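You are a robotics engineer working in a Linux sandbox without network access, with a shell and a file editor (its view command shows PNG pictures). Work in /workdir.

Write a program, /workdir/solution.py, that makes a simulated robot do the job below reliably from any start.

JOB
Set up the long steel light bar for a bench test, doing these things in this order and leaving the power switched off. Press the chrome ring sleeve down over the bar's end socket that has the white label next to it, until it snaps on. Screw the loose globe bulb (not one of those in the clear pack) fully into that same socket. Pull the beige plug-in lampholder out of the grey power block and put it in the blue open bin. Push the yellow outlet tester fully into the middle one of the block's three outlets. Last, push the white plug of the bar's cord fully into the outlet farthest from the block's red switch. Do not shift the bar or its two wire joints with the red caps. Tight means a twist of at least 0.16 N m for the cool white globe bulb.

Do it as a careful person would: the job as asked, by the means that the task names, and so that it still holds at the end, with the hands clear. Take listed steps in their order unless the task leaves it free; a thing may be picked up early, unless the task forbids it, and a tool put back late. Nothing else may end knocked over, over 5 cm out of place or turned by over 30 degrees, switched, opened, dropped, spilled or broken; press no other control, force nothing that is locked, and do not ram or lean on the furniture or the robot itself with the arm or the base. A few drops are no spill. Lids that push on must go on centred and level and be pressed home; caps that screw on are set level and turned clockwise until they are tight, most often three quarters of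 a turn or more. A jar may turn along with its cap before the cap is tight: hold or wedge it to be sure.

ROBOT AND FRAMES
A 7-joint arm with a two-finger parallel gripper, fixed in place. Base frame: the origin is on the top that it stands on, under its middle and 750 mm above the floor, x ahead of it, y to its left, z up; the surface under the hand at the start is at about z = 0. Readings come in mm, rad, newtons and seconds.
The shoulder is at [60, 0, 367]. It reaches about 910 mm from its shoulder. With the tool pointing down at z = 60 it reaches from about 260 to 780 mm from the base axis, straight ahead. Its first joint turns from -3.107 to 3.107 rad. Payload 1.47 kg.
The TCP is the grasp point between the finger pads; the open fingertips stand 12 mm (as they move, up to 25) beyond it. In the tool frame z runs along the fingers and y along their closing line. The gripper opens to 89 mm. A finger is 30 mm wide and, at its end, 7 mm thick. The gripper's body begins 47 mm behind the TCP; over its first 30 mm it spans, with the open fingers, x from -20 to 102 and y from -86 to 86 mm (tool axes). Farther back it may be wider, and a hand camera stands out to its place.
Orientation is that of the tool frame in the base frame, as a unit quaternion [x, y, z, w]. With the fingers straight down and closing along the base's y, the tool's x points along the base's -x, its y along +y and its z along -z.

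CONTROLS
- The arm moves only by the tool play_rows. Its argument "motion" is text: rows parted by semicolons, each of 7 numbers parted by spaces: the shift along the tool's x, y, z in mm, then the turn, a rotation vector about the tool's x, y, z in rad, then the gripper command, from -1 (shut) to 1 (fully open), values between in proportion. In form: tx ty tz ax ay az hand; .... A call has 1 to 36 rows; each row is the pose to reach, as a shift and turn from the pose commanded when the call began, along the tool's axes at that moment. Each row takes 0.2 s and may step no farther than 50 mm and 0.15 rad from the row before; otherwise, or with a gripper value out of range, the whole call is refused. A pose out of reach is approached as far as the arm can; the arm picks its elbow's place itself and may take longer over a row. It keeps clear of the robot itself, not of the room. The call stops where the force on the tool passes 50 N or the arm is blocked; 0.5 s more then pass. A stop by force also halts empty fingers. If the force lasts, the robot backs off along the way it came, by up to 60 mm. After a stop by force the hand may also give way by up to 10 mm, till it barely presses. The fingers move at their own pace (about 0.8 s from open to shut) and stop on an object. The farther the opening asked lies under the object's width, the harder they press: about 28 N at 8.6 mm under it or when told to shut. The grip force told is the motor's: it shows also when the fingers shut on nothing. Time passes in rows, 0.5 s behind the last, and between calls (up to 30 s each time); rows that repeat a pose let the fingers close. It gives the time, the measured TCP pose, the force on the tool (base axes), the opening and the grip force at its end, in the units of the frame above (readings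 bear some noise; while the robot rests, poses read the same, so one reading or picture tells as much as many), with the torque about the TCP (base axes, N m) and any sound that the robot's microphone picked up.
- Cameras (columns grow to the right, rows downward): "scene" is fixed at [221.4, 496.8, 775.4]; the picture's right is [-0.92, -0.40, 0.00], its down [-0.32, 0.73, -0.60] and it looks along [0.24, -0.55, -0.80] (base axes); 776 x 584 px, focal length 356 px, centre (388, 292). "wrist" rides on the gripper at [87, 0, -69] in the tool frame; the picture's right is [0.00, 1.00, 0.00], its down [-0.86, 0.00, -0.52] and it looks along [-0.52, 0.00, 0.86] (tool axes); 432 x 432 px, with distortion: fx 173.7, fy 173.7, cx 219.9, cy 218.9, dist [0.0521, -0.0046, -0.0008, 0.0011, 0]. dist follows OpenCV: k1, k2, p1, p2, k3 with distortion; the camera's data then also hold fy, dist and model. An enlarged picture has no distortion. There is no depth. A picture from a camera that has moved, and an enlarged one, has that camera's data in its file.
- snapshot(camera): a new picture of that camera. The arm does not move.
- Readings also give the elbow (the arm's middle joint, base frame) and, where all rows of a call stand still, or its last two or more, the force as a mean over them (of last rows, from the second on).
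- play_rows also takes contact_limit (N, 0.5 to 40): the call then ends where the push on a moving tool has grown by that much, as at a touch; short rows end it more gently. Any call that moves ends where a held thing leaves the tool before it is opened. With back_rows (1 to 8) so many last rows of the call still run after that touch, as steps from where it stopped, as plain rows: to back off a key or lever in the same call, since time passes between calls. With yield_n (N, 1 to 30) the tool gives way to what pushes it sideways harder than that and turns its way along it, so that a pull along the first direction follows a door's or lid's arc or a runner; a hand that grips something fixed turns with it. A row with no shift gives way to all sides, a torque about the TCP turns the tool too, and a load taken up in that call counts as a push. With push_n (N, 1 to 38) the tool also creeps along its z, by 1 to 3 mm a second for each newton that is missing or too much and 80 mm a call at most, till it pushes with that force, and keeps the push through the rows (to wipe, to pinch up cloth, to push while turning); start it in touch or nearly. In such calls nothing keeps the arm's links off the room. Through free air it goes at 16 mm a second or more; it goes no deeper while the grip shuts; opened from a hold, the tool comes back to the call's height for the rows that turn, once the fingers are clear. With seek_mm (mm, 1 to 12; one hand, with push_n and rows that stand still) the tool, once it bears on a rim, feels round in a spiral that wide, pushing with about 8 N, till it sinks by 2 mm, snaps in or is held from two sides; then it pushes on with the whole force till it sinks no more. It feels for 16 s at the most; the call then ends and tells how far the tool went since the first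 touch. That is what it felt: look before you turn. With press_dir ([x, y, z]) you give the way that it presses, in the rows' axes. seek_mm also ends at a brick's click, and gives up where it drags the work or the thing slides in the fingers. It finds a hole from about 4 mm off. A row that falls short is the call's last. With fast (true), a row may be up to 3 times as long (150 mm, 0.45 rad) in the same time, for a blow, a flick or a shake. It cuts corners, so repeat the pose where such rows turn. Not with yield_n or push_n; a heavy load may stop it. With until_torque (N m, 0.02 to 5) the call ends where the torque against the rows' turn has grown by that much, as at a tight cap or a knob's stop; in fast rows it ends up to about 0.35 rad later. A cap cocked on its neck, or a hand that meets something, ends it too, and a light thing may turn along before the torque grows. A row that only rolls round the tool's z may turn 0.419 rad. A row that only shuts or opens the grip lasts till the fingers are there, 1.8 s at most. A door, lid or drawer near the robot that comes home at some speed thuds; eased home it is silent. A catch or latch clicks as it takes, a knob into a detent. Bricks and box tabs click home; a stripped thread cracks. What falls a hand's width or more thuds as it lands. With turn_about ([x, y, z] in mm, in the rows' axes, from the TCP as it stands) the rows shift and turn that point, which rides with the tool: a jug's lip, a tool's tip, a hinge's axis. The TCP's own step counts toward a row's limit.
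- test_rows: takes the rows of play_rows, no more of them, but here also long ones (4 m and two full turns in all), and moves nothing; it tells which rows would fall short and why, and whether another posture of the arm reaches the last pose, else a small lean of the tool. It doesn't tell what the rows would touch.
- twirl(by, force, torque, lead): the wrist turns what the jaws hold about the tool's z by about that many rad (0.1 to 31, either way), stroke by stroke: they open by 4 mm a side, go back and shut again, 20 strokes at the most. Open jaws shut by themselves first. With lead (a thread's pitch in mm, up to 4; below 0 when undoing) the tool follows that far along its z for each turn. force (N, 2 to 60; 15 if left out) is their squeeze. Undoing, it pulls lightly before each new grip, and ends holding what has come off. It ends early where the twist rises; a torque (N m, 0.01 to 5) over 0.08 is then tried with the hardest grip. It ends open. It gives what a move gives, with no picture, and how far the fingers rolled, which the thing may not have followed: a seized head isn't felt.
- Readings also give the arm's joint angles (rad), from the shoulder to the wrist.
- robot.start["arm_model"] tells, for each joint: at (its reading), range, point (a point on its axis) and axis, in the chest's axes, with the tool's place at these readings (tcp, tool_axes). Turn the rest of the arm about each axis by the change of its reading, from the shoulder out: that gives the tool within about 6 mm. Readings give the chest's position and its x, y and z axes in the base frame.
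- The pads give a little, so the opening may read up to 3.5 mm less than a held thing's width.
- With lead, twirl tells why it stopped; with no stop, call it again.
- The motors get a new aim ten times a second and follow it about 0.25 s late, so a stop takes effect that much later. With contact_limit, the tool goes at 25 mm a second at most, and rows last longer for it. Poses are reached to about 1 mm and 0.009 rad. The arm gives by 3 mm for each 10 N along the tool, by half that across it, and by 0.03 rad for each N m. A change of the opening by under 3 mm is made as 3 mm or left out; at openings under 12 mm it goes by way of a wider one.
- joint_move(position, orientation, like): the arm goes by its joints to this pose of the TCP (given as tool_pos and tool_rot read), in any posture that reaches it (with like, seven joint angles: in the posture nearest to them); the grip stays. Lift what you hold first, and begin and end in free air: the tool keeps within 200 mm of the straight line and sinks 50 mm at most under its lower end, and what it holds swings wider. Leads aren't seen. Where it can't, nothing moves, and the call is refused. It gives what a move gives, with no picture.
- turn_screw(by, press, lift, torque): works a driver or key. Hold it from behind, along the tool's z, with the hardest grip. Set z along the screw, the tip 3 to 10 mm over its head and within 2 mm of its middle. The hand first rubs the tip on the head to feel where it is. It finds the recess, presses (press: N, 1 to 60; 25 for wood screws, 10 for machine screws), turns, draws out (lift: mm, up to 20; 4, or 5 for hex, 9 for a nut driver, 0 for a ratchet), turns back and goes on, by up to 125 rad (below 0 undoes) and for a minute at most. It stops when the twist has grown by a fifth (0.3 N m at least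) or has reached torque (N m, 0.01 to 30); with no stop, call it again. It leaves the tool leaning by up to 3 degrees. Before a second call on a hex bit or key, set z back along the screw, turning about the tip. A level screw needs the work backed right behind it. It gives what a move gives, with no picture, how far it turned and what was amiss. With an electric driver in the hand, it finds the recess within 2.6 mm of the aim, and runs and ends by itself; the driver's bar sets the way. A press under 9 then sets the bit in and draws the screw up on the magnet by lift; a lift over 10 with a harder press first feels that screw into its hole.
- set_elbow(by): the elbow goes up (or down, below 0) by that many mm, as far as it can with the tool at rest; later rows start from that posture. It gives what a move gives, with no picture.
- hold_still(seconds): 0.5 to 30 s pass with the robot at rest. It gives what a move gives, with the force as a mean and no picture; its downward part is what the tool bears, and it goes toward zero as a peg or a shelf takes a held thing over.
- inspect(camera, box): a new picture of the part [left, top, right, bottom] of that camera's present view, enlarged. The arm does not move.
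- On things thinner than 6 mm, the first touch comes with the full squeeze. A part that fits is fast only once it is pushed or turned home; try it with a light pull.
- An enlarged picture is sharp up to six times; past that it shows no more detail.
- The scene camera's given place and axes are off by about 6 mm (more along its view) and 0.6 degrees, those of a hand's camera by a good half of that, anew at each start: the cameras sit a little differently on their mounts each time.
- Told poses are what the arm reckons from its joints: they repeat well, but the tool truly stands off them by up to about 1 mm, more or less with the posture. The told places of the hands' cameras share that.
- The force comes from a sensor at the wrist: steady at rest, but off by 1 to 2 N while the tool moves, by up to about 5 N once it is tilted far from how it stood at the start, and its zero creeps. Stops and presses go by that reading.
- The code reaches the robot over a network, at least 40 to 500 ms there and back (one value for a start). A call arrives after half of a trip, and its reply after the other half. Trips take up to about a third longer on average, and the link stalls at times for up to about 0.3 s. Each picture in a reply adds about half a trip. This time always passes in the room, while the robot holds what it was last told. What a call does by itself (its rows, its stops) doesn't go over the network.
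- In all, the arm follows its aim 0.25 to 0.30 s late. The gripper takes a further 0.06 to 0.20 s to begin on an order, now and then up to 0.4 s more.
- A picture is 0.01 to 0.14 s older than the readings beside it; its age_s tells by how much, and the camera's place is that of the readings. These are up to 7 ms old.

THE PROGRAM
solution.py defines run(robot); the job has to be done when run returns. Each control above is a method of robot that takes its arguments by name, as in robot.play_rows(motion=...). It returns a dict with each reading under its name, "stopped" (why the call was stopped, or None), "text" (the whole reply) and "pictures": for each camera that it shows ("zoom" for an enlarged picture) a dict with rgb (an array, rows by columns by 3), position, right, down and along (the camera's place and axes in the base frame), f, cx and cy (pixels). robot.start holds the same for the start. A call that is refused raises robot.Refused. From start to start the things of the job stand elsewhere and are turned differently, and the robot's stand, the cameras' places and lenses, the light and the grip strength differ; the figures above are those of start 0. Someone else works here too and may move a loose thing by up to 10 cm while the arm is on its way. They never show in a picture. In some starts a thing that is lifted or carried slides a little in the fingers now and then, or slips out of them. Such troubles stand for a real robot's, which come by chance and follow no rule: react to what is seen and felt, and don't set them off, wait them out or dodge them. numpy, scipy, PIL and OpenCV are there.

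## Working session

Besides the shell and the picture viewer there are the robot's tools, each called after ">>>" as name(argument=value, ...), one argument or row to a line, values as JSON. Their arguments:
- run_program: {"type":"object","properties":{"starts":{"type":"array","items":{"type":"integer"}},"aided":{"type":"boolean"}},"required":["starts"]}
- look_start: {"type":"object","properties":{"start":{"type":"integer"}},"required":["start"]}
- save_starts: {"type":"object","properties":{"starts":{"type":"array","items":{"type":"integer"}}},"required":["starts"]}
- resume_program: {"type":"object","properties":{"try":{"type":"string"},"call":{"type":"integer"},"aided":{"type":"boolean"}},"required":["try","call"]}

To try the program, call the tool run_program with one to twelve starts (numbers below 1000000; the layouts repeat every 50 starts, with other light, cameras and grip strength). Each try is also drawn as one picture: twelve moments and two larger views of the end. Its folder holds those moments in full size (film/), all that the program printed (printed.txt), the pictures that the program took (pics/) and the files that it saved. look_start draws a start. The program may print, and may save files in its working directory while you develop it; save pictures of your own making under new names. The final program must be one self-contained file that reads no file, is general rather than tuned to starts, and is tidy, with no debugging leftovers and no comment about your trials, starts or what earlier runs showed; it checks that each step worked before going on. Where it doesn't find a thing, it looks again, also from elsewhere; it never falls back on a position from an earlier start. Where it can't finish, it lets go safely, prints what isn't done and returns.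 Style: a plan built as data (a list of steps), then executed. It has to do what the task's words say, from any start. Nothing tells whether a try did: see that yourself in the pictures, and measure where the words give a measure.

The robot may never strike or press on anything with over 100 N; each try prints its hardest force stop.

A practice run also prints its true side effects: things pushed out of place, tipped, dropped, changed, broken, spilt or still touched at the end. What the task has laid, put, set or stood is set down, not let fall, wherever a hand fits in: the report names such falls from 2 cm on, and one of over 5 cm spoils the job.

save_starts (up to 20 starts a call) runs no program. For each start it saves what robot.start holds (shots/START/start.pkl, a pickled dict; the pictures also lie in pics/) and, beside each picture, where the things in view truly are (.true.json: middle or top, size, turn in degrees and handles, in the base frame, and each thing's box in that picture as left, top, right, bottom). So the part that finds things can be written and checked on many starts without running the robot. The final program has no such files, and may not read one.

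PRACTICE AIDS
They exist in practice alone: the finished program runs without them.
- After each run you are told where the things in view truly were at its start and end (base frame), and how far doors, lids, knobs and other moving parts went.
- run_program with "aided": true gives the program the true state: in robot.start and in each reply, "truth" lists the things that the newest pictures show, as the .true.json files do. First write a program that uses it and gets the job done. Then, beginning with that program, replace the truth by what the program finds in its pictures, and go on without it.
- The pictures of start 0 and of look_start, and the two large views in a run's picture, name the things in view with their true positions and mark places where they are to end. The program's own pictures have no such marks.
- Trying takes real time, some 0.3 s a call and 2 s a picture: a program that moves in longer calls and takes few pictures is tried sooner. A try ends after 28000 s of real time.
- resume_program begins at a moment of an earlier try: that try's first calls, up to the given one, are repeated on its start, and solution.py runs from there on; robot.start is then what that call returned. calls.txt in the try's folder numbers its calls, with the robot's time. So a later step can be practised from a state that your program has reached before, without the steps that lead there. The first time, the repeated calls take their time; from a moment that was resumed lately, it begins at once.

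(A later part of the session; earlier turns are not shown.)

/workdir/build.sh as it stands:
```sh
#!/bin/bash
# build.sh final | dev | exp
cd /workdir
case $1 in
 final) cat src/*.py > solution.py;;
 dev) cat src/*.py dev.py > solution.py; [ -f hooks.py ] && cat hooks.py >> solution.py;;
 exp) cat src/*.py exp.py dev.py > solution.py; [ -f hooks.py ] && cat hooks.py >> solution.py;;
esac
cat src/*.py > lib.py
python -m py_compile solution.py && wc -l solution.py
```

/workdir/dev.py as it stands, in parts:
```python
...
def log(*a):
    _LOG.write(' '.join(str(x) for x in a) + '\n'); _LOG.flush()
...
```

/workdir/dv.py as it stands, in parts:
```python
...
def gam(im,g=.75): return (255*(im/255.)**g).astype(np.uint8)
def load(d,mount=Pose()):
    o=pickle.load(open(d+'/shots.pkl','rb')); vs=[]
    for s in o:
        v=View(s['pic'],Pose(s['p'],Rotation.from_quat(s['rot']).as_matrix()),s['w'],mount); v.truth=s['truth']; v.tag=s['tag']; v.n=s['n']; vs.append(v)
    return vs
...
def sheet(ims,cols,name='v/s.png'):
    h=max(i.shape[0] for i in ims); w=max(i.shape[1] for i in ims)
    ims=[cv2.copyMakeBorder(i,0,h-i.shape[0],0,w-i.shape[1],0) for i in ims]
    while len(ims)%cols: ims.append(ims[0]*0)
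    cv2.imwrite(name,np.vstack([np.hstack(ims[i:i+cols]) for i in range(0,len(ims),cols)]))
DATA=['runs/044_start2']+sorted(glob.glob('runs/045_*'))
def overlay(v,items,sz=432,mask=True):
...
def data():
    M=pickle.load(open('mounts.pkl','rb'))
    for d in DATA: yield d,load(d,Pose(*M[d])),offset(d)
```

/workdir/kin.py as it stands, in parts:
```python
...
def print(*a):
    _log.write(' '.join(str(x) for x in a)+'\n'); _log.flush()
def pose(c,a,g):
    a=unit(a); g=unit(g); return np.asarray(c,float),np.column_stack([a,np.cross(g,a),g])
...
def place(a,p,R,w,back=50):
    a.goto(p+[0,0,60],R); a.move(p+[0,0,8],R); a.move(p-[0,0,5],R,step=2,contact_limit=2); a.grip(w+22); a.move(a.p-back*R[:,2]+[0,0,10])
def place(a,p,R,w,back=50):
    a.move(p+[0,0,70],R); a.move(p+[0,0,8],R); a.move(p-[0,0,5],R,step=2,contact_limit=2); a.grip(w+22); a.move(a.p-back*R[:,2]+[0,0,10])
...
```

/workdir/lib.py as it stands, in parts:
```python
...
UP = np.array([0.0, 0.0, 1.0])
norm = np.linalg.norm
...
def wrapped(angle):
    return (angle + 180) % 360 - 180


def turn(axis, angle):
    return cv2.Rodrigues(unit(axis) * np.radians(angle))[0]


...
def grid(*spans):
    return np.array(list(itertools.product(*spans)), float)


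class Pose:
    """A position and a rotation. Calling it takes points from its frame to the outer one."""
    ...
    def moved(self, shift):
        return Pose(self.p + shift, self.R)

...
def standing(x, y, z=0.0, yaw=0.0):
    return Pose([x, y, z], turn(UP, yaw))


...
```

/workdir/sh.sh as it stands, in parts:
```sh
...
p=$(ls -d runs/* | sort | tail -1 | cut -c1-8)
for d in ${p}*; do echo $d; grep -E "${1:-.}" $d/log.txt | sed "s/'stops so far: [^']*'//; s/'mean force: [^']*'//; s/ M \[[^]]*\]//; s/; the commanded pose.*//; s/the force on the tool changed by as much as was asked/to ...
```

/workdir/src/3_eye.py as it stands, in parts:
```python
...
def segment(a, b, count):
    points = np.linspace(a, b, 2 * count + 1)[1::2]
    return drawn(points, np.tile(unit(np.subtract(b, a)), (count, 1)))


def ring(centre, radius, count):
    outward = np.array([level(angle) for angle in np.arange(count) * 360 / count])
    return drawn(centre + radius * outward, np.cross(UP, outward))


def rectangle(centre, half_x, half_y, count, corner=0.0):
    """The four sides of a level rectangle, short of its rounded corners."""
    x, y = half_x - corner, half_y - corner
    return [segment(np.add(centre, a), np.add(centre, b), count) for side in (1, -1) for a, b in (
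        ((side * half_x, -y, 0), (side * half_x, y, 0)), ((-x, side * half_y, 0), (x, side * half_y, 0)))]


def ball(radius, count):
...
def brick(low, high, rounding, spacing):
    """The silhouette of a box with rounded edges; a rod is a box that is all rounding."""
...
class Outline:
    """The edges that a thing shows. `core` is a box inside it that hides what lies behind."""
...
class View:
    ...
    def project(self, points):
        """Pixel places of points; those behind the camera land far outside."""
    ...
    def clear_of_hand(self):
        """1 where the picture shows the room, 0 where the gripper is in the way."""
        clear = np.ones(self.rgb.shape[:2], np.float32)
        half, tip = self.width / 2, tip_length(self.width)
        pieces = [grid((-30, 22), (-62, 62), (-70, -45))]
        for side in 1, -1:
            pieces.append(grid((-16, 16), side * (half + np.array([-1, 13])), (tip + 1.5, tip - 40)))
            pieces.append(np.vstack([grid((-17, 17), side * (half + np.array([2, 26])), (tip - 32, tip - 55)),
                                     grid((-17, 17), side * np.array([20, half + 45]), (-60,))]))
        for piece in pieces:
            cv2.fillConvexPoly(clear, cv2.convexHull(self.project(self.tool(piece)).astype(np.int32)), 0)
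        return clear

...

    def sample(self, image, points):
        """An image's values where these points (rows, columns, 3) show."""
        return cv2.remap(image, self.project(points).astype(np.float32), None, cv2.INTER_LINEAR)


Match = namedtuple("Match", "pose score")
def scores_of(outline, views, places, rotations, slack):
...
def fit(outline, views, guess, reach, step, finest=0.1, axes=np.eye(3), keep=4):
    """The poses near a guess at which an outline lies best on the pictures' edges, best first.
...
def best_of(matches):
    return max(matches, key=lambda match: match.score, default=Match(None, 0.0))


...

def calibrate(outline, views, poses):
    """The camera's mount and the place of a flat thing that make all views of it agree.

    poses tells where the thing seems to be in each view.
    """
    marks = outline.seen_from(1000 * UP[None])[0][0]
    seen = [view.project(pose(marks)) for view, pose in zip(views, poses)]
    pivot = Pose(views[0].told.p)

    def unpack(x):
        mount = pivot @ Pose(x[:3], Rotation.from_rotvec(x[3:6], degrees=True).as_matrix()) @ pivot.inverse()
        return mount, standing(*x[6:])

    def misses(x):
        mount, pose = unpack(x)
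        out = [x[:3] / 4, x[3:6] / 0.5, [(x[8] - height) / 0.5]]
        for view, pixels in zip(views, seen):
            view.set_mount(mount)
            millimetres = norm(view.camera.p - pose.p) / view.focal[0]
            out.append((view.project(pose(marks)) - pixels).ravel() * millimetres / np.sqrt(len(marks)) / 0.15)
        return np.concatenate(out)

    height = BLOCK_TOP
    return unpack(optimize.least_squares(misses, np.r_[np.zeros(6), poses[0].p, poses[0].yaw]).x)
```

View /workdir/v/s.png

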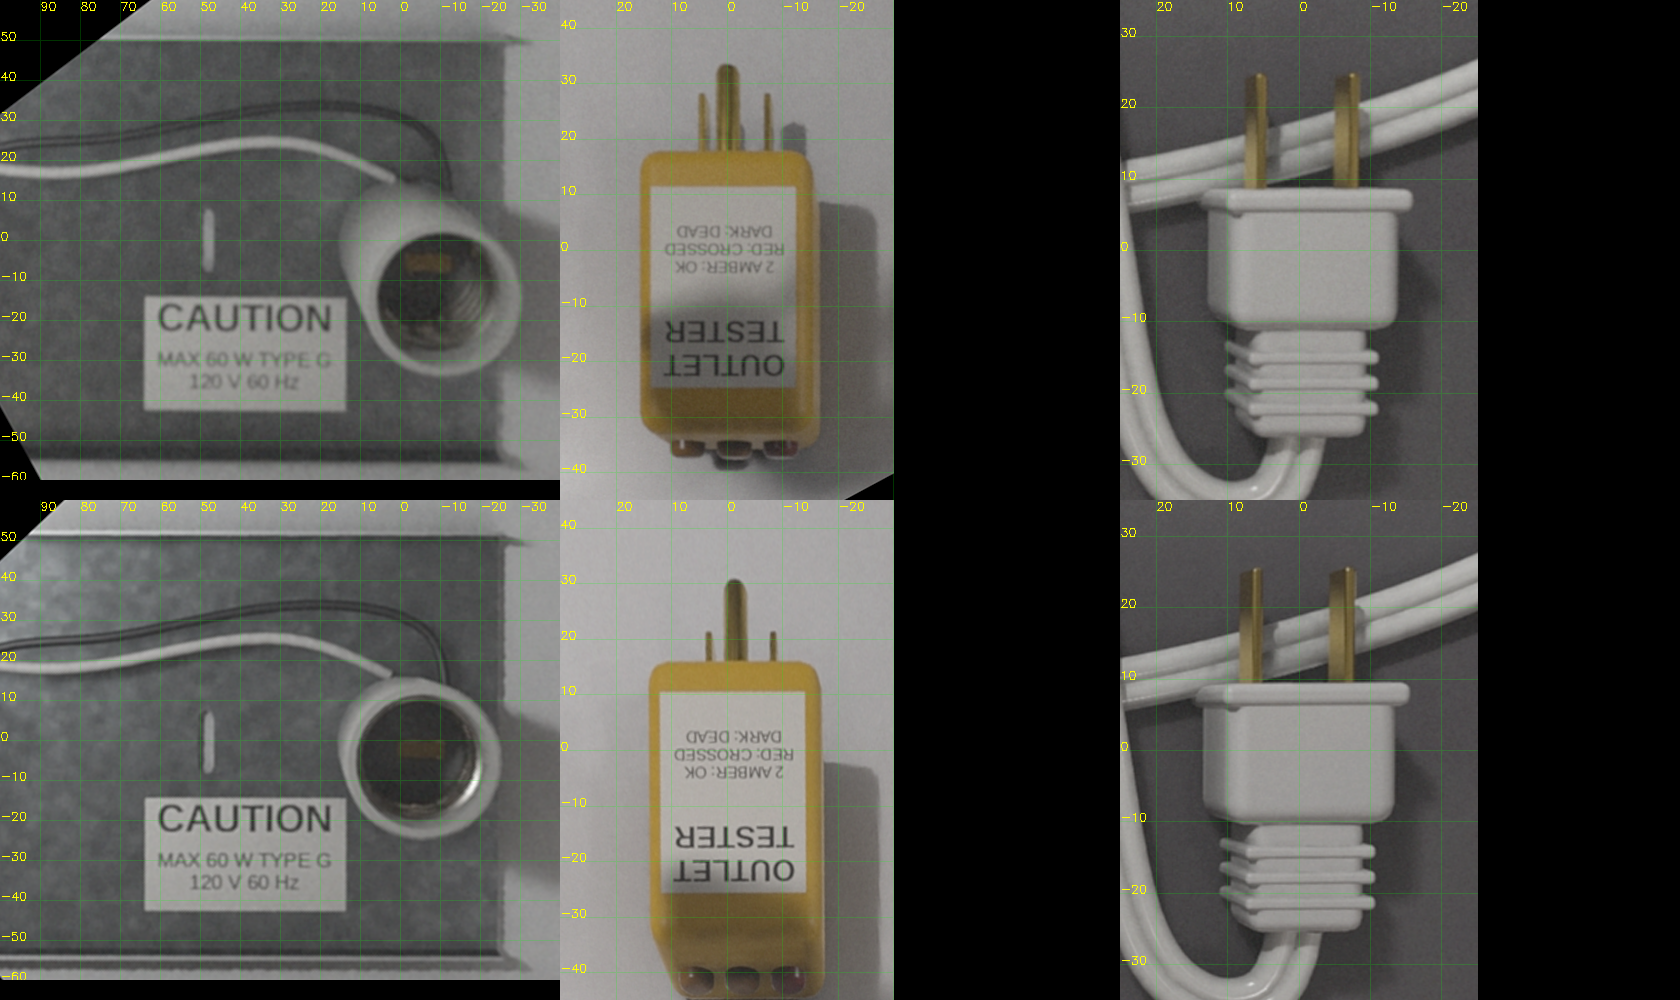

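```bash
cd /workdir; python - <<'E'
from dv import *
ims=[]
for r,ii in (('020',(0,1,2,3)),('023',(0,1,2,3)),('038',(0,1,2,3,4,5)),('040',(0,1))):
    o=pickle.load(open(glob.glob('runs/%s*/out.pkl'%r)[0],'rb'))
    for i in ii: ims.append(cv2.resize(np.ascontiguousarray(gam(o[i]['rgb'])[...,::-1]),(240,240),interpolation=cv2.INTER_AREA))
sheet(ims,8)
E
sed -n '/^def run/,$p' runs/019_start50/solution.py | cut -c1-220; sed -n '/^def run/,$p' runs/038_start50/solution.py | cut -c1-220
```

```text
def run(robot):
    a=Arm(robot); N='cool white globe bulb'
    a.move(a.p,a.R@rotm([0,0,-1.2]))
    a.grip(70); s=''
    for k in range(60):
        r=a.take(robot.play_rows(motion=';'.join(['0 0 0.03 0 0 0.05 %f'%a.hand]*4)))
        s+='%.2f:%.2f '%(a.q[6],r['moment'][2])
        if abs(r['moment'][2])>.5: break
    print('turn',s); print('turn',r['text'])
    a.take(robot.hold_still(seconds=3),'turn still')
    tr(a,N); tr(a,'vanity light bar',cam='scene',half=200); a.grip(89); tr(a,N)
def run(robot):
    a=Arm(robot); N='extension cord plug'; out=[]; snap=snapper(a,N,out); O=np.zeros(3)
    W=lambda: wide(robot,out,O)
    a.goto([350,0,300],T(0,0)); a.goto([200,300,250],T(0,0))
    tipat(a,O+[70,320,80],T(0,-1),23); a.grip(29); tipat(a,O+[70,320,0],T(0,-1),23,step=10,contact_limit=8); a.grip(0); a.move(a.p+[0,0,20],step=10)
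    for q,az in (([120,300,32],40),([190,285,34],80),([280,285,34],90),([365,295,32],80)):
        tipat(a,O+q,T(0,az),23,step=15)
    a.move(a.p-[0,0,40],step=4,contact_limit=2); a.grip(45); a.move(a.p+[0,0,130]); snap(O+[365,295,0],50)
    a.move(O+[100,280,220],T(0,90)); P=strand(a,out,0,O); G,az=oncord(P,np.argmin(np.abs(P[:,1]-255))); print('G',G,az); grab(a,G,az)
    for q,az in (([90,340,35],95),([100,430,35],85),([125,520,30],75),([130,560,10],70)):
        tipat(a,O+q,T(0,az),step=15)
    a.grip(36); a.move(a.p+[0,0,130]); a.move(O+[365,280,170],T(0,80)); o=ppose(tr(a,N,O+[365,295,0]))
    p,R=hold(o,-90,1,(0,-5),23); a.move(p+[0,0,80],R); a.move(p,step=10,contact_limit=5); a.grip(0); a.move(a.p+[0,0,25],step=10)
    for q,az in (([410,220,35],70),([425,110,35],50),([430,10,32],35)):
        tipat(a,O+q,T(0,az),23,step=15)
    a.move(a.p-[0,0,40],step=4,contact_limit=2); a.grip(45); a.move(a.p+[0,0,160]); snap(O+[430,10,0],50); W()
    a.move(O+[330,200,250],T(0,60)); a.move(O+[60,290,220],T(0,90)); P=strand(a,out,0,O); G,az=oncord(P,np.argmin(P[:,0]+1000*(P[:,1]<255))); print('G',G,az); grab(a,G,az)
    for q,az in (([40,380,30],75),([85,450,10],70)):
        tipat(a,O+q,T(0,az),step=15)
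    a.grip(45); a.move(a.p+[0,0,160]); a.move(O+[330,200,250],T(0,60)); a.move(O+[400,0,200],T(20,35)); W(); snap(O+[430,10,0],50)
```

View /workdir/v/s.png

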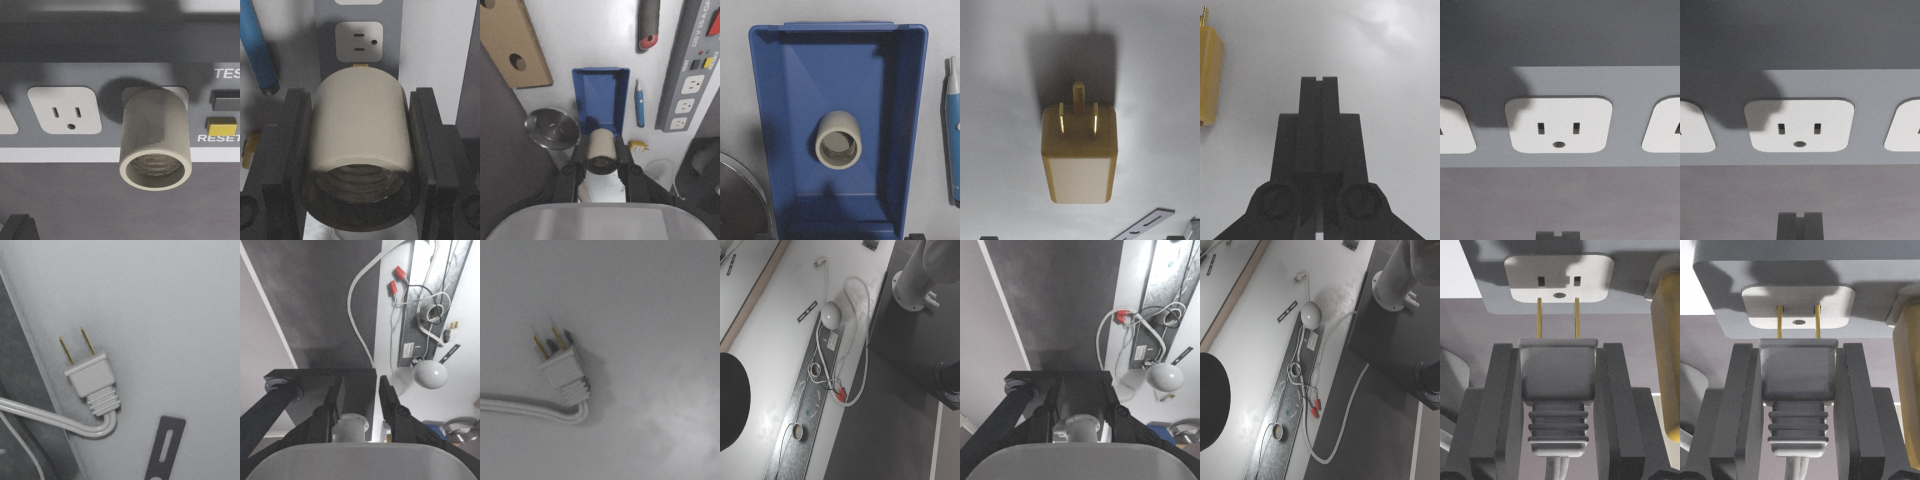

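```bash
cd /workdir; for r in 016_start6 017_start50 018_start50 025_start50; do echo == $r; sed -n '/^def run/,$p' runs/$r/solution.py | cut -c1-260; done; for r in 016_start6 016_start7 016_start11 017_start50; do echo == $r; tail -n 9 runs/$r/log.txt | sed "s/'stops so far: [^']*'//; s/'mean force: [^']*'//; s/ q \[[^]]*\]//; s/ M \[[^]]*\]//; s/; the commanded pose.*//" | cut -c1-200; done
```

```text
== 016_start6
def run(robot):
    a=Arm(robot)
    o=np.array(a.truth('middle bench outlet')['centre'])-[240,-245,31]
    S=np.array([279,203,0.])+o; 
    R=T(0,70); N='chrome socket sleeve'; P=o+[447.5,277,0]
    a.goto([330,60,250],R)
    for name,up,over,step in (('slow',3,12,1),('50',6,14,10),('100',6,14,20),('180',16,20,36)):
        a.goto(P+[0,0,130],R); a.grip(66); a.move(P+[0,0,33]); a.grip(0); a.move(P+[0,0,110])
        a.goto(S+[0,0,110],R); a.move(S+[0,0,80]); a.move(S+[0,0,64],step=5)
        a.move(S+[0,0,45],step=1,contact_limit=1.5); z0=a.p[2]
        a.move(S+[0,0,z0+up],step=5)
        r=a.move(S+[0,0,z0-over],step=step+.5,tag='PUSH '+name)
        tr(a,N); tr(a,'fourth lampholder')
        if 'snap' in r['text']: a.grip(60); print('RESULT',name); return
        a.move(S+[0,0,70],step=5); a.move(S+[0,0,110])
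        a.goto(P+[0,0,110],R); a.move(P+[0,0,42]); a.move(P+[0,0,15],step=2,contact_limit=3); a.grip(66); a.move(P+[0,0,110])
    print('RESULT none')
== 017_start50
def run(robot):
    a=Arm(robot); a.hand=-1
    o=np.zeros(3)
    S=np.array([279,203,0.])+o; 
    R=T(0,70); N='chrome socket sleeve'; P=o+[447.5,277,0]
    for k,(name,up,over) in enumerate((('370',50,24),('370',50,24),('620',100,24),('620',100,24))):
        if k:
            a.goto(P+[0,0,130],R); a.grip(66); a.move(P+[0,0,33]); a.grip(0); a.move(P+[0,0,110])
            a.goto(S+[0,0,110],R); a.move(S+[0,0,80]); a.move(S+[0,0,64],step=5)
        a.move(S+[0,0,45],step=1,contact_limit=1.5); z0=a.p[2]
        a.move(S+[0,0,z0+up],step=10)
        r=a.move(S+[0,0,z0-over],step=149,tag='PUSH '+name,fast=True)
        tr(a,N); tr(a,'fourth lampholder')
        if 'snap' in r['text']: a.grip(60); print('RESULT',name); return
        a.move(S+[0,0,70],step=5); a.move(S+[0,0,110])
        a.goto(P+[0,0,110],R); a.move(P+[0,0,42]); a.move(P+[0,0,8],step=2,contact_limit=3); a.grip(66); a.move(P+[0,0,110])
    print('RESULT none')
== 018_start50
def run(robot):
    a=Arm(robot); a.hand=60/44.45-1
    S=np.array([279.5,203,0.]); B=np.array([440,50,0.]); N='cool white globe bulb'
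    R=T(0,70)
    a.move(S+[0,0,200]); a.grip(89)
    a.goto(B+[0,0,200],R); a.move(B+[0,0,66.5]); a.grip(70); a.move(B+[0,0,180])
    a.goto(S+[0,0,180],R); a.move(S+[0,0,125]); tr(a,N); a.move(S+[0,0,80],step=2,contact_limit=3); tr(a,N)
    for k in range(4):
        r=a.take(robot.twirl(by=6.3,force=10,lead=3.6,torque=.05),'twirl'); tr(a,N); tr(a,'vanity light bar')
        if abs(r.get('fingers rolled',6))<6: break
    print([k for k in r])
    a.grip(70)
    for k in range(25):
        r=a.take(robot.play_rows(motion=';'.join(['0 0 0 0 0 0.03 %f'%a.hand]*3)),'turn')
        if abs(r['moment'][2])>.4: break
        if k%4==3: tr(a,N)
    tr(a,N); tr(a,'vanity light bar'); a.grip(89); tr(a,N)
== 025_start50
def run(robot):
    a=Arm(robot); N='outlet tester'; out=[]; snap=snapper(a,N,out); a.hand=-1
    O=np.array([240,-245,40.])
    a.move(a.p-[0,0,8],step=1,contact_limit=2)
    a.push(10,rows=3,seek_mm=5,press_dir=-UP); snap(O,50)
    steps(a,1,24,35); snap(O,50)
== 016_start6
move t 90.4 [279.  252.8  56.3] F [-0.1, -0.2, 0.3] w 49.6 27.2 ["stopped in row 10: the force on the tool changed by as much as was asked
   off by 11.3 0.003
move t 91.8 [279.6 253.   71.9] F [-0.1, -0.1, -0.1] w 49.6 27.7 
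PUSH 180 t 92.6 [280.3 254.1  43.1] F [-1.4, -2.7, 19.1] w 49.6 28.2 ['heard: snap']
   off by 7.0 0.006
TRUTH {'name': 'chrome socket sleeve', 'centre': [278.0, 248.0, 33.0], 'yaw': -95.0, 'tilt': 0, 'foot_top_z': [22.0, 44.0]}
TRUTH {'name': 'fourth lampholder', 'centre': [278.0, 248.0, 17.0], 'moves': 'turns', 'axis': [0.0, 0.0, 1.0], 'pivot': [278.0, 248.0, 0.0], 'now': -0.0, 'shut_open': [-2.0, 2.0]}
grip t 94.7 [280.1 254.   43.1] F [-0.2, -0.1, 0.1] w 60.5 0.0 []
RESULT 180
== 016_start7
move t 94.8 [278.9 153.   62.9] F [-0.1, -0.6, -0.4] w 49.1 27.3 ["stopped in row 3: the force on the tool changed by as much as was asked
   off by 17.9 0.003
move t 96.3 [279.5 152.8  79.5] F [-0.1, 0.3, -0.1] w 49.1 27.8 
PUSH 180 t 97.3 [279.9 153.8  48.2] F [-3.8, -1.4, 20.9] w 48.7 27.7 ['heard: snap']
   off by 5.4 0.003
TRUTH {'name': 'chrome socket sleeve', 'centre': [279.0, 151.0, 33.0], 'yaw': -99.0, 'tilt': 0, 'foot_top_z': [21.0, 44.0]}
TRUTH {'name': 'fourth lampholder', 'centre': [279.0, 151.0, 17.0], 'moves': 'turns', 'axis': [0.0, 0.0, 1.0], 'pivot': [279.0, 151.0, 0.0], 'now': -0.0, 'shut_open': [-2.0, 2.0]}
grip t 100.0 [279.7 153.8  48.1] F [0.2, -0.2, -0.3] w 60.5 0.1 []
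RESULT 180
== 016_start11
move t 100.9 [279.4 253.   62.9] F [0.0, -0.1, -0.3] w 49.1 27.7 ["stopped in row 3: the force on the tool changed by as much as was asked
   off by 17.9 0.000
move t 102.4 [278.5 252.7  78.7] F [0.0, -0.1, -0.6] w 49.1 26.8 
PUSH 180 t 103.3 [279.  254.   48.8] F [-3.6, -2.3, 15.8] w 49.1 27.4 ['heard: snap']
   off by 6.0 0.007
TRUTH {'name': 'chrome socket sleeve', 'centre': [277.0, 250.0, 33.0], 'yaw': -96.0, 'tilt': 0, 'foot_top_z': [22.0, 44.0]}
TRUTH {'name': 'fourth lampholder', 'centre': [277.0, 250.0, 17.0], 'moves': 'turns', 'axis': [0.0, 0.0, 1.0], 'pivot': [277.0, 250.0, 0.0], 'now': -0.0, 'shut_open': [-2.0, 2.0]}
grip t 105.8 [278.9 253.9  48.8] F [0.1, -0.2, -0.1] w 60.5 0.1 []
RESULT 180
== 017_start50
move t 19.5 [279.  202.9  56.4] F [0.1, -0.1, -0.1] w 50.0 27.4 ["stopped in row 10: the force on the tool changed by as much as was asked
   off by 11.4 0.000
move t 21.4 [279.  203.  106.1] F [0.0, -0.1, -0.2] w 50.0 27.5 
PUSH 370 t 22.5 [280.  203.2  47.3] F [-2.1, -1.7, 6.0] w 50.0 27.3 ['heard: snap', , 'stopped in row 1: the force on the tool passed its limit at 50 N (the readings are from after the stop)
   off by 14.9 0.012
TRUTH {'name': 'chrome socket sleeve', 'centre': [280.0, 203.0, 33.0], 'yaw': -91.0, 'tilt': 0, 'foot_top_z': [22.0, 44.0]}
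TRUTH {'name': 'fourth lampholder', 'centre': [280.0, 203.0, 17.0], 'moves': 'turns', 'axis': [0.0, 0.0, 1.0], 'pivot': [280.0, 203.0, 0.0], 'now': -0.0, 'shut_open': [-2.0, 2.0]}
grip t 24.2 [279.4 204.2  47.5] F [-0.2, -0.3, -0.1] w 59.7 0.1 [, ]
RESULT 370
```

```bash
cd /workdir; python - <<'E'
p='src/3_eye.py'; s=open(p).read()
s=s.replace("pieces = [grid((-30, 22), (-62, 62), (-70, -45))]","pieces = [grid((-30, 28), (-62, 62), (-70, -46))]")
s=s.replace('''    def sample(self, image, points):
        """An image's values where these points (rows, columns, 3) show."""
        return cv2.remap(image, self.project(points).astype(np.float32), None, cv2.INTER_LINEAR)
''','''    def from_above(self, image, centre, span, pitch):
        """An image of this view laid out on a level square round centre, and each cell's place."""
        steps = np.arange(-span, span + pitch, pitch)
        places = centre + np.dstack(np.meshgrid(steps, steps, [0.0], indexing="ij"))
        return cv2.remap(image, self.project(places).astype(np.float32), None, cv2.INTER_LINEAR), places

    def patches(self, colour, centre, span):
        """The middles of the patches of a colour at centre's height, largest first."""
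        logs = self.logs(0.7)
        tints = np.dstack([logs[..., 0] - logs[..., 1], logs[..., 1] - logs[..., 2]])
        tints -= np.clip(np.median(tints, axis=(0, 1)), -0.1, 0.1)
        coloured = np.all((tints > colour.low) & (tints < colour.high), axis=2) * self.clear
        pitch = span / 200
        cells, places = self.from_above(coloured, centre, span, pitch)
        labels, count = ndimage.label(ndimage.binary_dilation(cells > 0.5, iterations=int(colour.gap / pitch) + 1))
        labels[cells <= 0.5] = 0
        areas = np.bincount(labels.ravel(), minlength=count + 1)[1:] * pitch ** 2
        return [places[labels == i + 1].mean(axis=0) for i in np.argsort(-areas) if colour.least < areas[i] < colour.most]
''')
s=s.replace("def calibrate(outline, views, poses):","def calibrate(outline, views, poses, height):").replace("    height = BLOCK_TOP\n","")
s=s.replace('''    """The camera's mount and the place of a flat thing that make all views of it agree.

    poses tells''','''    """The camera's mount, and the place of a flat thing at this height, that make all views agree.

    poses tells''')
open(p,'w').write(s)
E
cat > src/4_things.py <<'E'


# ---------------------------------------------------------------- the things
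# Block: origin on the middle outlet's face, y away from the red switch, earth holes toward -x.
# Bar: origin in the rim of the labelled socket, y along the bar, the label toward -x.
# Tester and plug: x along the prongs, which lie side by side along y; the earth pin is toward z.
# Sleeve and lampholder: origin in the upper rim. Bulb: in the globe's middle. Bin: in its rim.

BLOCK_TOP = 40.0
OUTLET_PITCH = 50.0
SWITCH = np.array([0.0, -147.0, 0.0])
RIM_HEIGHT = 41.5

# Bounds of log(red / green) and log(green / blue), of a patch's area, and the gap that it bridges.
Colour = namedtuple("Colour", "low high least most gap")
RED = Colour((0.45, -0.3), (3, 0.4), 100, 1500, 0)
YELLOW = Colour((0.02, 0.42), (0.55, 3), 150, 5000, 6)
BLUE = Colour((-3, -3), (-0.05, -0.2), 4000, 50000, 4)
BRASS = Colour((0.02, 0.25), (0.5, 3), 4, 300, 7)

# rests: the ways it can lie on the table; radius: its size; least: the score that proves it is there.
Thing = namedtuple("Thing", "name outline rests colour radius least")


def outlet(y):
    return [*rectangle((0, y, 0), 18, 18, 4, corner=6), ring((-11.5, y, 0), 2.4, 8),
            *(part for side in (1, -1) for part in rectangle((0, y + side * 6.35, 0), 3.75, 1.1, 2))]


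def blades(root, z):
    return [brick((root, y - 0.75, z - 3.2), (root + 16, y + 0.75, z + 3.2), 0.3, 3) for y in (-6.35, 6.35)]


def lying(roll, height):
    return Pose(height * UP, turn([1, 0, 0], roll))


OUTLETS = Outline([*outlet(0), *outlet(OUTLET_PITCH)], 50)
BLOCK_FROM_SWITCH = Outline([*rectangle(-SWITCH, 18, 18, 3, corner=5),
                             *rectangle(-SWITCH + (0, OUTLET_PITCH, 0), 18, 18, 3, corner=5),
                             *rectangle(-SWITCH + (0, -85, 0), 31, 164, 8, corner=4)], 200)
SOCKET = Outline([ring((0, 0, 0), 17.3, 20), ring((0, 0, 0), 14.5, 32)], 17)
BAR = Outline([ring((0, 0, 0), 14.5, 14), ring((0, 145, 0), 15, 8),
               *rectangle((-28.3, 39.5, 2 - RIM_HEIGHT), 14.2, 25, 6),
               segment((-50, -23.5, 2 - RIM_HEIGHT), (50, -23.5, 2 - RIM_HEIGHT), 6),
               *(segment((x, -23, -30), (x, 130, -30), 6) for x in (-53, 53))], 90)

SLEEVE = Thing("sleeve", Outline([ring((0, 0, 0), 24.2, 40), ring((0, 0, -21), 24, 14)], 25),
               [Pose(22 * UP)], None, 30, 0.3)
BULB = Thing("bulb", Outline([ball(38, 48)], 38), [Pose(61.5 * UP)], None, 45, 0.3)
LAMPHOLDER = Thing("lampholder", Outline([ring((0, 0, 0), 17.3, 24), ring((0, 0, 0), 14, 24)], 17),
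                   [Pose(81 * UP)], None, 25, 0.25)
BIN = Thing("bin", Outline([brick((-52, -80, -75), (52, 80, 0), 3, 12)], 90, tinted=True),
            [Pose(75 * UP)], BLUE, 110, 0.25)

LABEL_UP, LABEL_DOWN = lying(0, 13.5), lying(180, 13.5)
ON_ITS_END = Pose(36 * UP, turn([0, 1, 0], -90))
TESTER = Thing("tester", Outline(
    [brick((-34, -15, -13.5), (17.5, 15, 13.5), 3, 3), *rectangle((-7.5, 0, 13.5), 18, 12, 6), *blades(17.5, -2.5),
     brick((15, -2.3, 6.7), (36, 2.3, 11.3), 2.3, 2)], 30, core=((-33, -14, -12.5), (16.5, 14, 12.5)), tinted=True),
    [LABEL_UP, LABEL_DOWN, ON_ITS_END, lying(90, 15), lying(-90, 15)], YELLOW, 45, 0.3)
PLUG = Thing("plug", Outline(
    [*blades(9, 0), brick((-9.5, -11.7, -7.5), (7, 11.7, 7.5), 2, 3), brick((6.3, -13.7, -8), (9, 13.7, 8), 1, 4),
     brick((-25, -7.5, -5), (-11, 7.5, 5), 2, 4)], 22, core=((-9, -10.5, -6.5), (8.5, 10.5, 6.5))),
    [lying(0, 8)], BRASS, 35, 0.25)


def search(thing, views, centre, span, allowed=lambda place: True):
    """The best match of a thing that rests on the table within span of centre."""
    view = views[0]
    step = np.clip(2 * norm(view.camera.p - centre) / view.focal[0], thing.radius / 18, thing.radius / 7)
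    matches = []
    for rest in thing.rests:
        middle = Pose(np.r_[centre[:2], rest.p[2]], rest.R)
        if thing.colour is None:
            matches += fit(thing.outline, views, middle, (span, span, 0, 0, 0, 0), step, step / 10, keep=8)
            continue
        seeds = [seed for view in views for seed in view.patches(thing.colour, middle.p, span)[:3] if allowed(seed)]
        for i, seed in enumerate(seeds):
            if all(norm(seed - other) > 15 for other in seeds[:i]):
                near = 0.6 * thing.radius
                matches += fit(thing.outline, views, Pose(seed, rest.R), (near, near, 0, 0, 0, 180), step, step / 10)
    return best_of(match for match in matches if allowed(match.pose.p))


def search_block(views):
    """The block, sought round every red patch that could be its switch."""
    matches = [match for view in views for seed in view.patches(RED, np.r_[view.camera.p[:2], BLOCK_TOP], 450)
               for match in fit(BLOCK_FROM_SWITCH, [view], Pose(seed), (10, 10, 0, 0, 0, 180), 6, 0.5, keep=2)]
    best = best_of(matches)
    return Match(best.pose and best.pose @ Pose(-SWITCH), best.score)


def search_bar(views, allowed):
    """The bar's labelled end, sought round everything that looks like a socket."""
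    matches = []
    for view in views:
        below = Pose(np.r_[view.camera.p[:2], RIM_HEIGHT])
        for socket in fit(SOCKET, [view], below, (340, 340, 0, 0, 0, 0), 5, 1, keep=10):
            if allowed(socket.pose.p):
                matches += fit(BAR, [view], socket.pose, (3, 3, 0, 0, 0, 180), 4, 0.5, keep=2)
    return best_of(matches)
E
./build.sh exp; cat > t3.py <<'E'
from dv import *
import sys
ims=[]
for d,vs,O in data():
    raw=load(d)[:3]; t=time.time()
    def f(m,P,yaw=None):
        if m.pose is None: return 'NONE'
        e=m.pose.p-P-O
        return '%.2f(%.1f,%.1f%s)'%(m.score,e[0],e[1],'' if yaw is None else ',%.0f'%wrapped(m.pose.yaw-yaw))+('!!' if norm(e[:2])>12 else '')
    ok=lambda p:p[0]-O[0]<560
    r=['blk',f(search_block(raw),[240,-245,40],0),'bar',f(search_bar(raw,ok),[279,203,41.5],6),'%.1fs'%(time.time()-t)]
    if len(vs)>20:
        tb=[x for v in vs for x in v.truth if x['name']=='parts bin' and 'centre' in x][0]
        for th,P,yaw,sets in ((SLEEVE,[447.5,277,22],None,[([13],[380,160,0],260),([16],None,150),([17],None,15)]),(BULB,[440,50,61.5],None,[([13],[380,160,0],260),([11],None,150),([12],None,15)]),
            (TESTER,[328,-91,13.5],163,[([1],[350,0,0],300),([9],None,150),([10],None,40)]),(PLUG,[71,320,8],-1,[([19],[110,340,0],130),([20],None,40)]),(BIN,np.array(tb['centre'])-O,tb['yaw'],[([8],[440,-300,0],350)])):
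            r.append('\n    '+th.name)
            for ii,c,sp in sets:
                t=time.time(); m=search(th,[vs[i] for i in ii],(np.array(P,float) if c is None else c)+O,sp,ok); r.append(f(m,P,yaw)+'%.1fs'%(time.time()-t))
                if th.colour and d in DATA[1:3] and ii[0] in (10,19,20,8,9): ims.append(overlay(vs[ii[0]],[(th.outline,m.pose)],400))
    print(d[5:],*r)
sheet(ims,5)
E
python t3.py
```

```text
815 solution.py
044_start2 blk 0.50(2.8,3.0,1) bar 0.35(-3.9,1.8,0) 1.1s 
    sleeve 0.48(-4.5,-18.3)!!0.1s 0.51(1.9,-2.1)0.2s 0.55(1.1,-1.1)0.0s 
    bulb 0.43(1.5,0.2)0.2s 0.51(0.6,0.0)0.1s 0.58(0.6,-0.5)0.0s 
    tester NONE0.1s 0.53(-0.2,0.3,1)16.9s 0.59(0.3,0.8,1)18.2s 
    plug 0.37(2.0,-0.4,-1)2.8s 0.44(1.6,-0.0,-1)2.8s 
    bin 0.39(-1.2,6.7,1)1.4s
045_start100 blk 0.70(5.9,-1.6,-1) bar 0.47(-2.9,6.2,1) 1.4s 
    sleeve 0.54(-1.4,-17.4)!!0.2s 0.48(-0.4,-3.2)0.2s 0.55(-0.8,-1.4)0.0s 
    bulb 0.56(-0.5,-1.6)0.2s 0.47(-0.8,-0.3)0.2s 0.57(0.0,-0.8)0.0s 
    tester 0.35(-3.0,-0.6,2)3.4s NONE0.1s 0.54(-1.0,0.5,1)17.8s 
    plug 0.39(0.1,0.1,-2)2.7s 0.46(-0.2,0.1,-1)2.7s 
    bin 0.75(0.3,-0.3,180)1.3s
045_start110 blk 0.60(-1.1,-0.7,-0) bar 0.49(3.2,-1.6,0) 1.4s 
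    sleeve 0.48(-4.2,-18.3)!!0.2s 0.48(1.1,-0.8)0.2s 0.55(0.4,0.2)0.0s 
    bulb 0.49(1.5,0.9)0.2s 0.52(0.8,1.1)0.1s 0.58(1.4,0.5)0.0s 
    tester 0.37(-0.9,0.4,-0)3.4s 0.49(0.5,2.1,-2)17.6s 0.55(0.3,1.9,1)17.8s 
    plug 0.38(0.9,0.4,-1)2.6s 0.47(0.5,0.7,-1)2.6s 
    bin 0.64(1.1,2.5,180)1.3s
045_start13 blk 0.64(1.2,-8.0,0) bar 0.43(7.6,4.3,2) 1.4s 
    sleeve 0.52(-0.6,-15.6)!!0.2s 0.49(1.6,-1.7)0.2s 0.53(1.0,-0.6)0.0s 
    bulb 0.56(1.4,0.8)0.2s 0.56(0.6,0.3)0.1s 0.61(0.9,0.2)0.0s 
    tester 0.42(0.3,-0.1,-1)3.2s 0.48(0.2,0.1,-0)16.5s 0.56(0.6,1.1,1)16.7s 
    plug 0.36(1.6,0.2,-0)2.5s 0.45(1.3,0.1,-1)2.4s 
    bin 0.64(2.8,-4.4,-180)1.2s
045_start16 blk 0.65(-1.0,3.9,0) bar 0.48(-4.9,-3.1,0) 1.3s
045_start33 blk 0.70(3.3,2.2,0) bar 0.48(-3.1,2.4,1) 1.3s 
    sleeve 0.54(-1.7,-15.2)!!0.2s 0.50(0.0,-1.7)0.2s 0.53(-0.6,-0.2)0.0s 
    bulb 0.43(-0.0,1.1)0.2s 0.51(0.0,0.5)0.2s 0.66(0.3,0.2)0.0s 
    tester 0.38(-1.6,-0.6,3)3.5s 0.44(-0.4,1.1,1)13.5s 0.49(-0.5,0.4,-0)17.0s 
    plug 0.36(-0.2,0.0,-1)2.5s 0.47(-0.7,0.6,-1)2.6s 
    bin 0.69(-0.2,1.4,1)1.4s
045_start4 blk 0.50(5.2,-3.4,0) bar 0.31(0.9,-1.5,-1) 1.1s 
    sleeve 0.46(1.4,-2.2)0.1s 0.50(1.1,-2.0)0.2s 0.55(0.7,-1.0)0.0s 
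    bulb 0.42(0.8,0.1)0.1s 0.49(0.3,-0.2)0.1s 0.54(0.8,-0.5)0.0s 
    tester NONE0.1s 0.53(0.1,-0.1,0)17.8s 0.60(0.5,0.5,1)18.0s 
    plug 0.36(1.2,-0.3,-1)2.6s 0.41(0.9,-0.2,-1)2.9s 
    bin 0.53(1.4,-2.5,-1)1.4s
045_start57 blk 0.65(1.0,-4.4,1) bar 0.49(5.3,1.2,2) 1.5s 
    sleeve 0.54(1.2,-15.9)!!0.2s 0.49(2.2,-1.5)0.2s 0.51(9.5,-13.1)!!0.0s 
    bulb 0.59(2.5,1.4)0.2s 0.51(1.9,0.3)0.2s 0.58(2.3,-0.2)0.0s 
    tester 0.50(1.6,-1.0,6)3.5s 0.46(0.6,-2.3,2)17.6s 0.52(2.6,-0.9,-1)17.7s 
    plug 0.36(1.6,0.5,-2)2.8s 0.47(1.1,0.7,-1)2.9s 
    bin 0.77(2.6,-2.5,-180)1.5s
045_start9 blk 0.71(-2.5,-0.3,0) bar 0.52(1.1,-2.4,0) 1.4s
```

View /workdir/v/s.png

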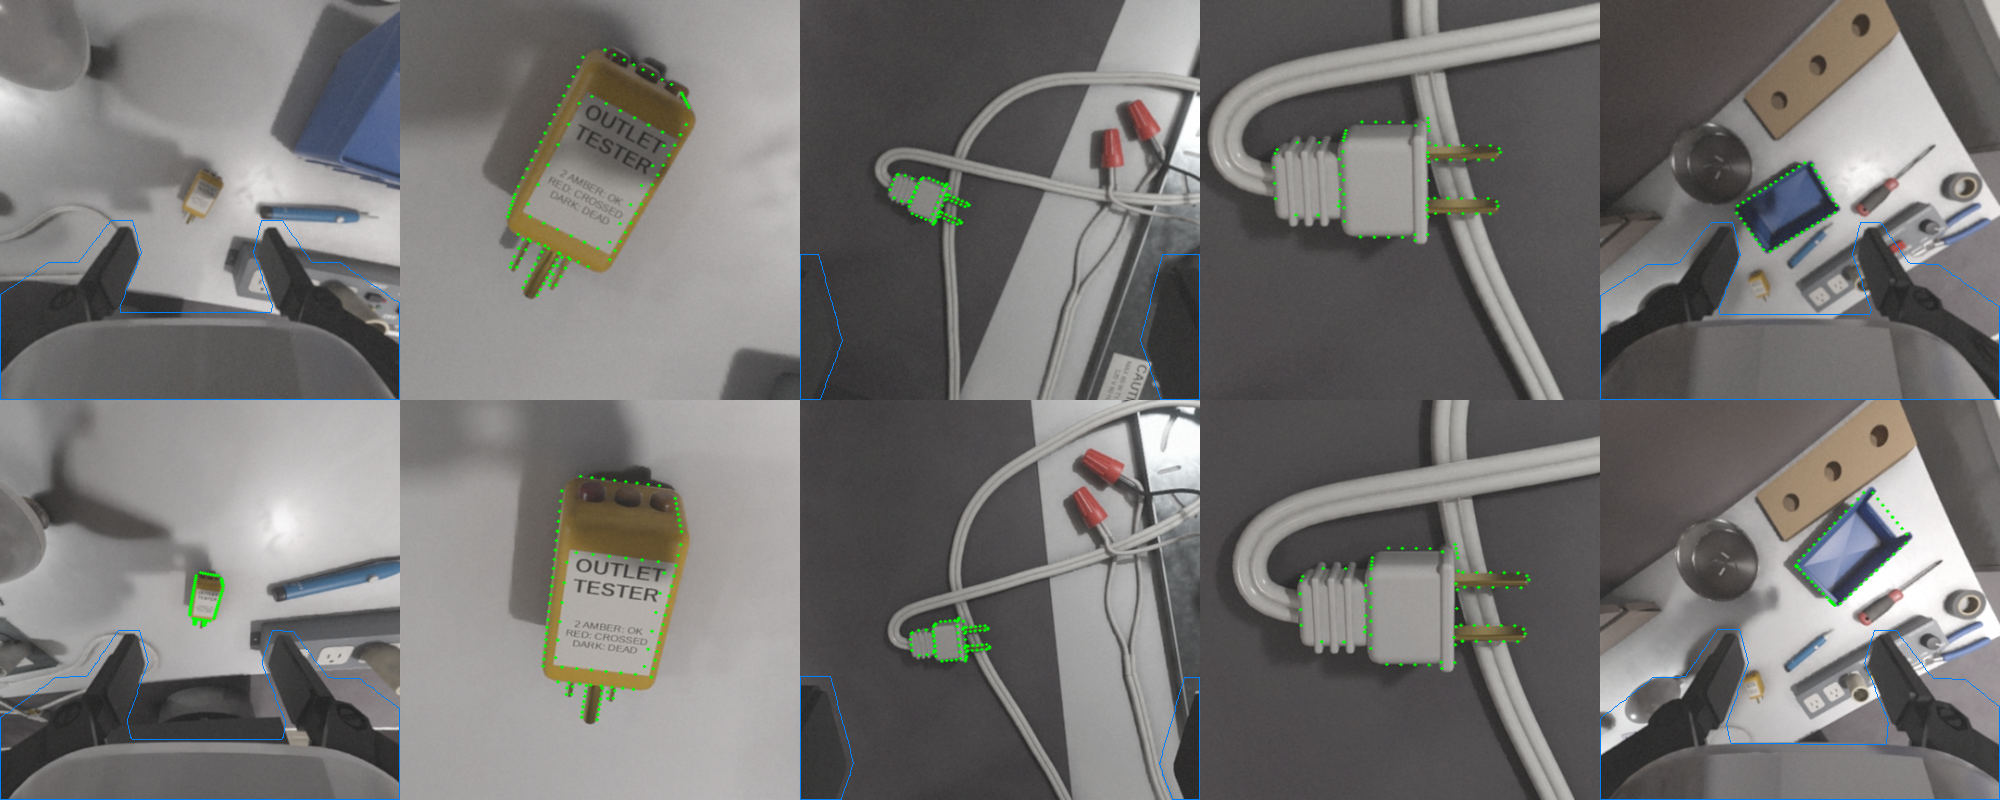

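```bash
cd /workdir; cat >> dv.py <<'E'
def tune(mk,params,cases,reach,rounds=2,deltas=(-1,-.5,-.25,.25,.5,1),fixed=()):
    """cases: [views,pose(,axes)]"""
    def ev(P,upd=False):
        o=mk(**P); s=[]
        for c in cases:
            m=fit(o,c[0],c[1],reach,.6,.1,keep=1,axes=c[2] if len(c)>2 else np.eye(3))[0]; s.append(m.score)
            if upd: c[1]=m.pose
        return np.mean(s)
    best=ev(params,True); print('start %.3f'%best)
    for r in range(rounds):
        for k in params:
            if k in fixed: continue
            for d in deltas:
                pass
            sc=[(ev({**params,k:params[k]+d}),d) for d in deltas]; s,d=max(sc)
            if s>best+.002: params[k]+=d; best=ev(params,True)
        print('%.3f'%best,params)
    return params
E
cat > t4.py <<'E'
from dv import *
D=[x for x in data() if len(x[1])>20]
def tester(w,front,back,r,lw,l0,l1,gr):
    return Outline([brick((back,-w,-13.5),(front,w,13.5),r,3),*rectangle(((l0+l1)/2,0,13.5),(l1-l0)/2,lw,6),*blades(front,-2.5),brick((15,-gr,9-gr),(36,gr,9+gr),gr,2)],30,core=((-33,-14,-12.5),(16.5,14,12.5)),tinted=True)
cases=[[[vs[10]],fit(TESTER.outline,[vs[10]],standing(328,-91,13.5,163).moved(O),(3,3,0,0,0,3),1)[0].pose] for d,vs,O in D]
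tune(tester,dict(w=15,front=17.5,back=-34,r=3,lw=12,l0=-25.5,l1=10.5,gr=2.3),cases,(.5,.5,0,0,0,.5),3,fixed=('front',))
print([c[1].p-O for c,(d,vs,O) in zip(cases,D)])
# sleeve rings
P=[fit(Outline([ring((0,0,0),24.2,40)],25),[vs[17]],Pose([448.3,276.5,22]+O),(2,2,0,0,0,0),1)[0].pose for d,vs,O in D]
print(np.array([p.p-O for p,(d,vs,O) in zip(P,D)]).T)
rs=np.arange(21,25.1,.25); print('      ',' '.join('%4.1f'%r for r in rs))
for z in (0,-16,-18,-20,-22):
    print('%5d '%z,' '.join('%4.0f'%(100*np.mean([scores_of(Outline([ring((0,0,z),r,60)],25),[vs[17]],p.p[None],p.R[None],.2)[0] for p,(d,vs,O) in zip(P,D)])) for r in rs))
for d,vs,O in D:
    out=[]
    for v,p in ((vs[9],[328,-91,27]),(vs[10],[328,-91,27]),(vs[19],[88,320,8]),(vs[20],[88,320,8])):
        L=v.logs(.7); t=np.dstack([L[...,0]-L[...,1],L[...,1]-L[...,2]]); med=np.median(t,axis=(0,1)); c,_=v.from_above((t-med).astype(np.float32),p+O,30 if p[0]>100 else 10,.5); c=c.reshape(-1,2); k=c[:,1]>np.percentile(c[:,1],90); out.append(np.median(c[k],0))
    print(d[5:],med,*out)
sheet([overlay(vs[17],[(SLEEVE.outline,p)],280,False) for p,(d,vs,O) in zip(P,D)],7)
E
python t4.py
```

```text
start 0.550
0.727 {'w': 15.5, 'front': 17.5, 'back': -33, 'r': 2.5, 'lw': 13, 'l0': -25.75, 'l1': 10.5, 'gr': 2.05}
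0.727 {'w': 15.5, 'front': 17.5, 'back': -33, 'r': 2.5, 'lw': 13, 'l0': -25.75, 'l1': 10.5, 'gr': 2.05}
0.727 {'w': 15.5, 'front': 17.5, 'back': -33, 'r': 2.5, 'lw': 13, 'l0': -25.75, 'l1': 10.5, 'gr': 2.05}
[array([328.25, -90.71,  13.5 ]), array([326.84, -91.17,  13.5 ]), array([328.39, -90.01,  13.5 ]), array([328.4 , -90.61,  13.5 ]), array([327.65, -90.24,  13.5 ]), array([328.56, -90.96,  13.5 ]), array([329.26, -91.79,  13.5 ])]
[[448.68 446.61 447.8  448.55 446.86 448.24 448.86]
 [275.81 275.62 277.25 276.38 276.81 275.94 276.56]
 [ 22.    22.    22.    22.    22.    22.    22.  ]]
       21.0 21.2 21.5 21.8 22.0 22.2 22.5 22.8 23.0 23.2 23.5 23.8 24.0 24.2 24.5 24.8 25.0
    0    13   12   10    8    4    2    2    6   11   19   30   40   52   60   54   37   25
  -16    23   22   25   32   40   44   43   37   29   23   19   18   21   23   23   21   22
  -18    25   31   35   39   40   40   40   39   36   32   29   25   18   14   15   19   25
  -20    23   27   36   45   47   42   36   32   31   34   37   36   29   21   16   17   23
  -22    29   38   39   36   37   41   43   41   35   27   24   32   41   37   28   26   31
044_start2 [ 0.   -0.02] [0.2  0.53] [0.21 0.59] [0.1  0.28] [0.13 0.47]
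045_start100 [ 0.03 -0.  ] [0.18 0.44] [0.21 0.64] [0.09 0.23] [0.13 0.48]
045_start110 [ 0.03 -0.01] [0.16 0.44] [0.21 0.73] [0.1  0.27] [0.13 0.48]
045_start13 [ 0.02 -0.01] [0.18 0.5 ] [0.21 0.64] [0.09 0.25] [0.13 0.49]
045_start33 [0.06 0.01] [0.18 0.45] [0.21 0.65] [0.09 0.25] [0.13 0.48]
045_start4 [ 0.01 -0.02] [0.2  0.55] [0.2  0.59] [0.11 0.31] [0.13 0.49]
045_start57 [ 0.01 -0.01] [0.17 0.44] [0.21 0.61] [0.12 0.38] [0.13 0.47]
```

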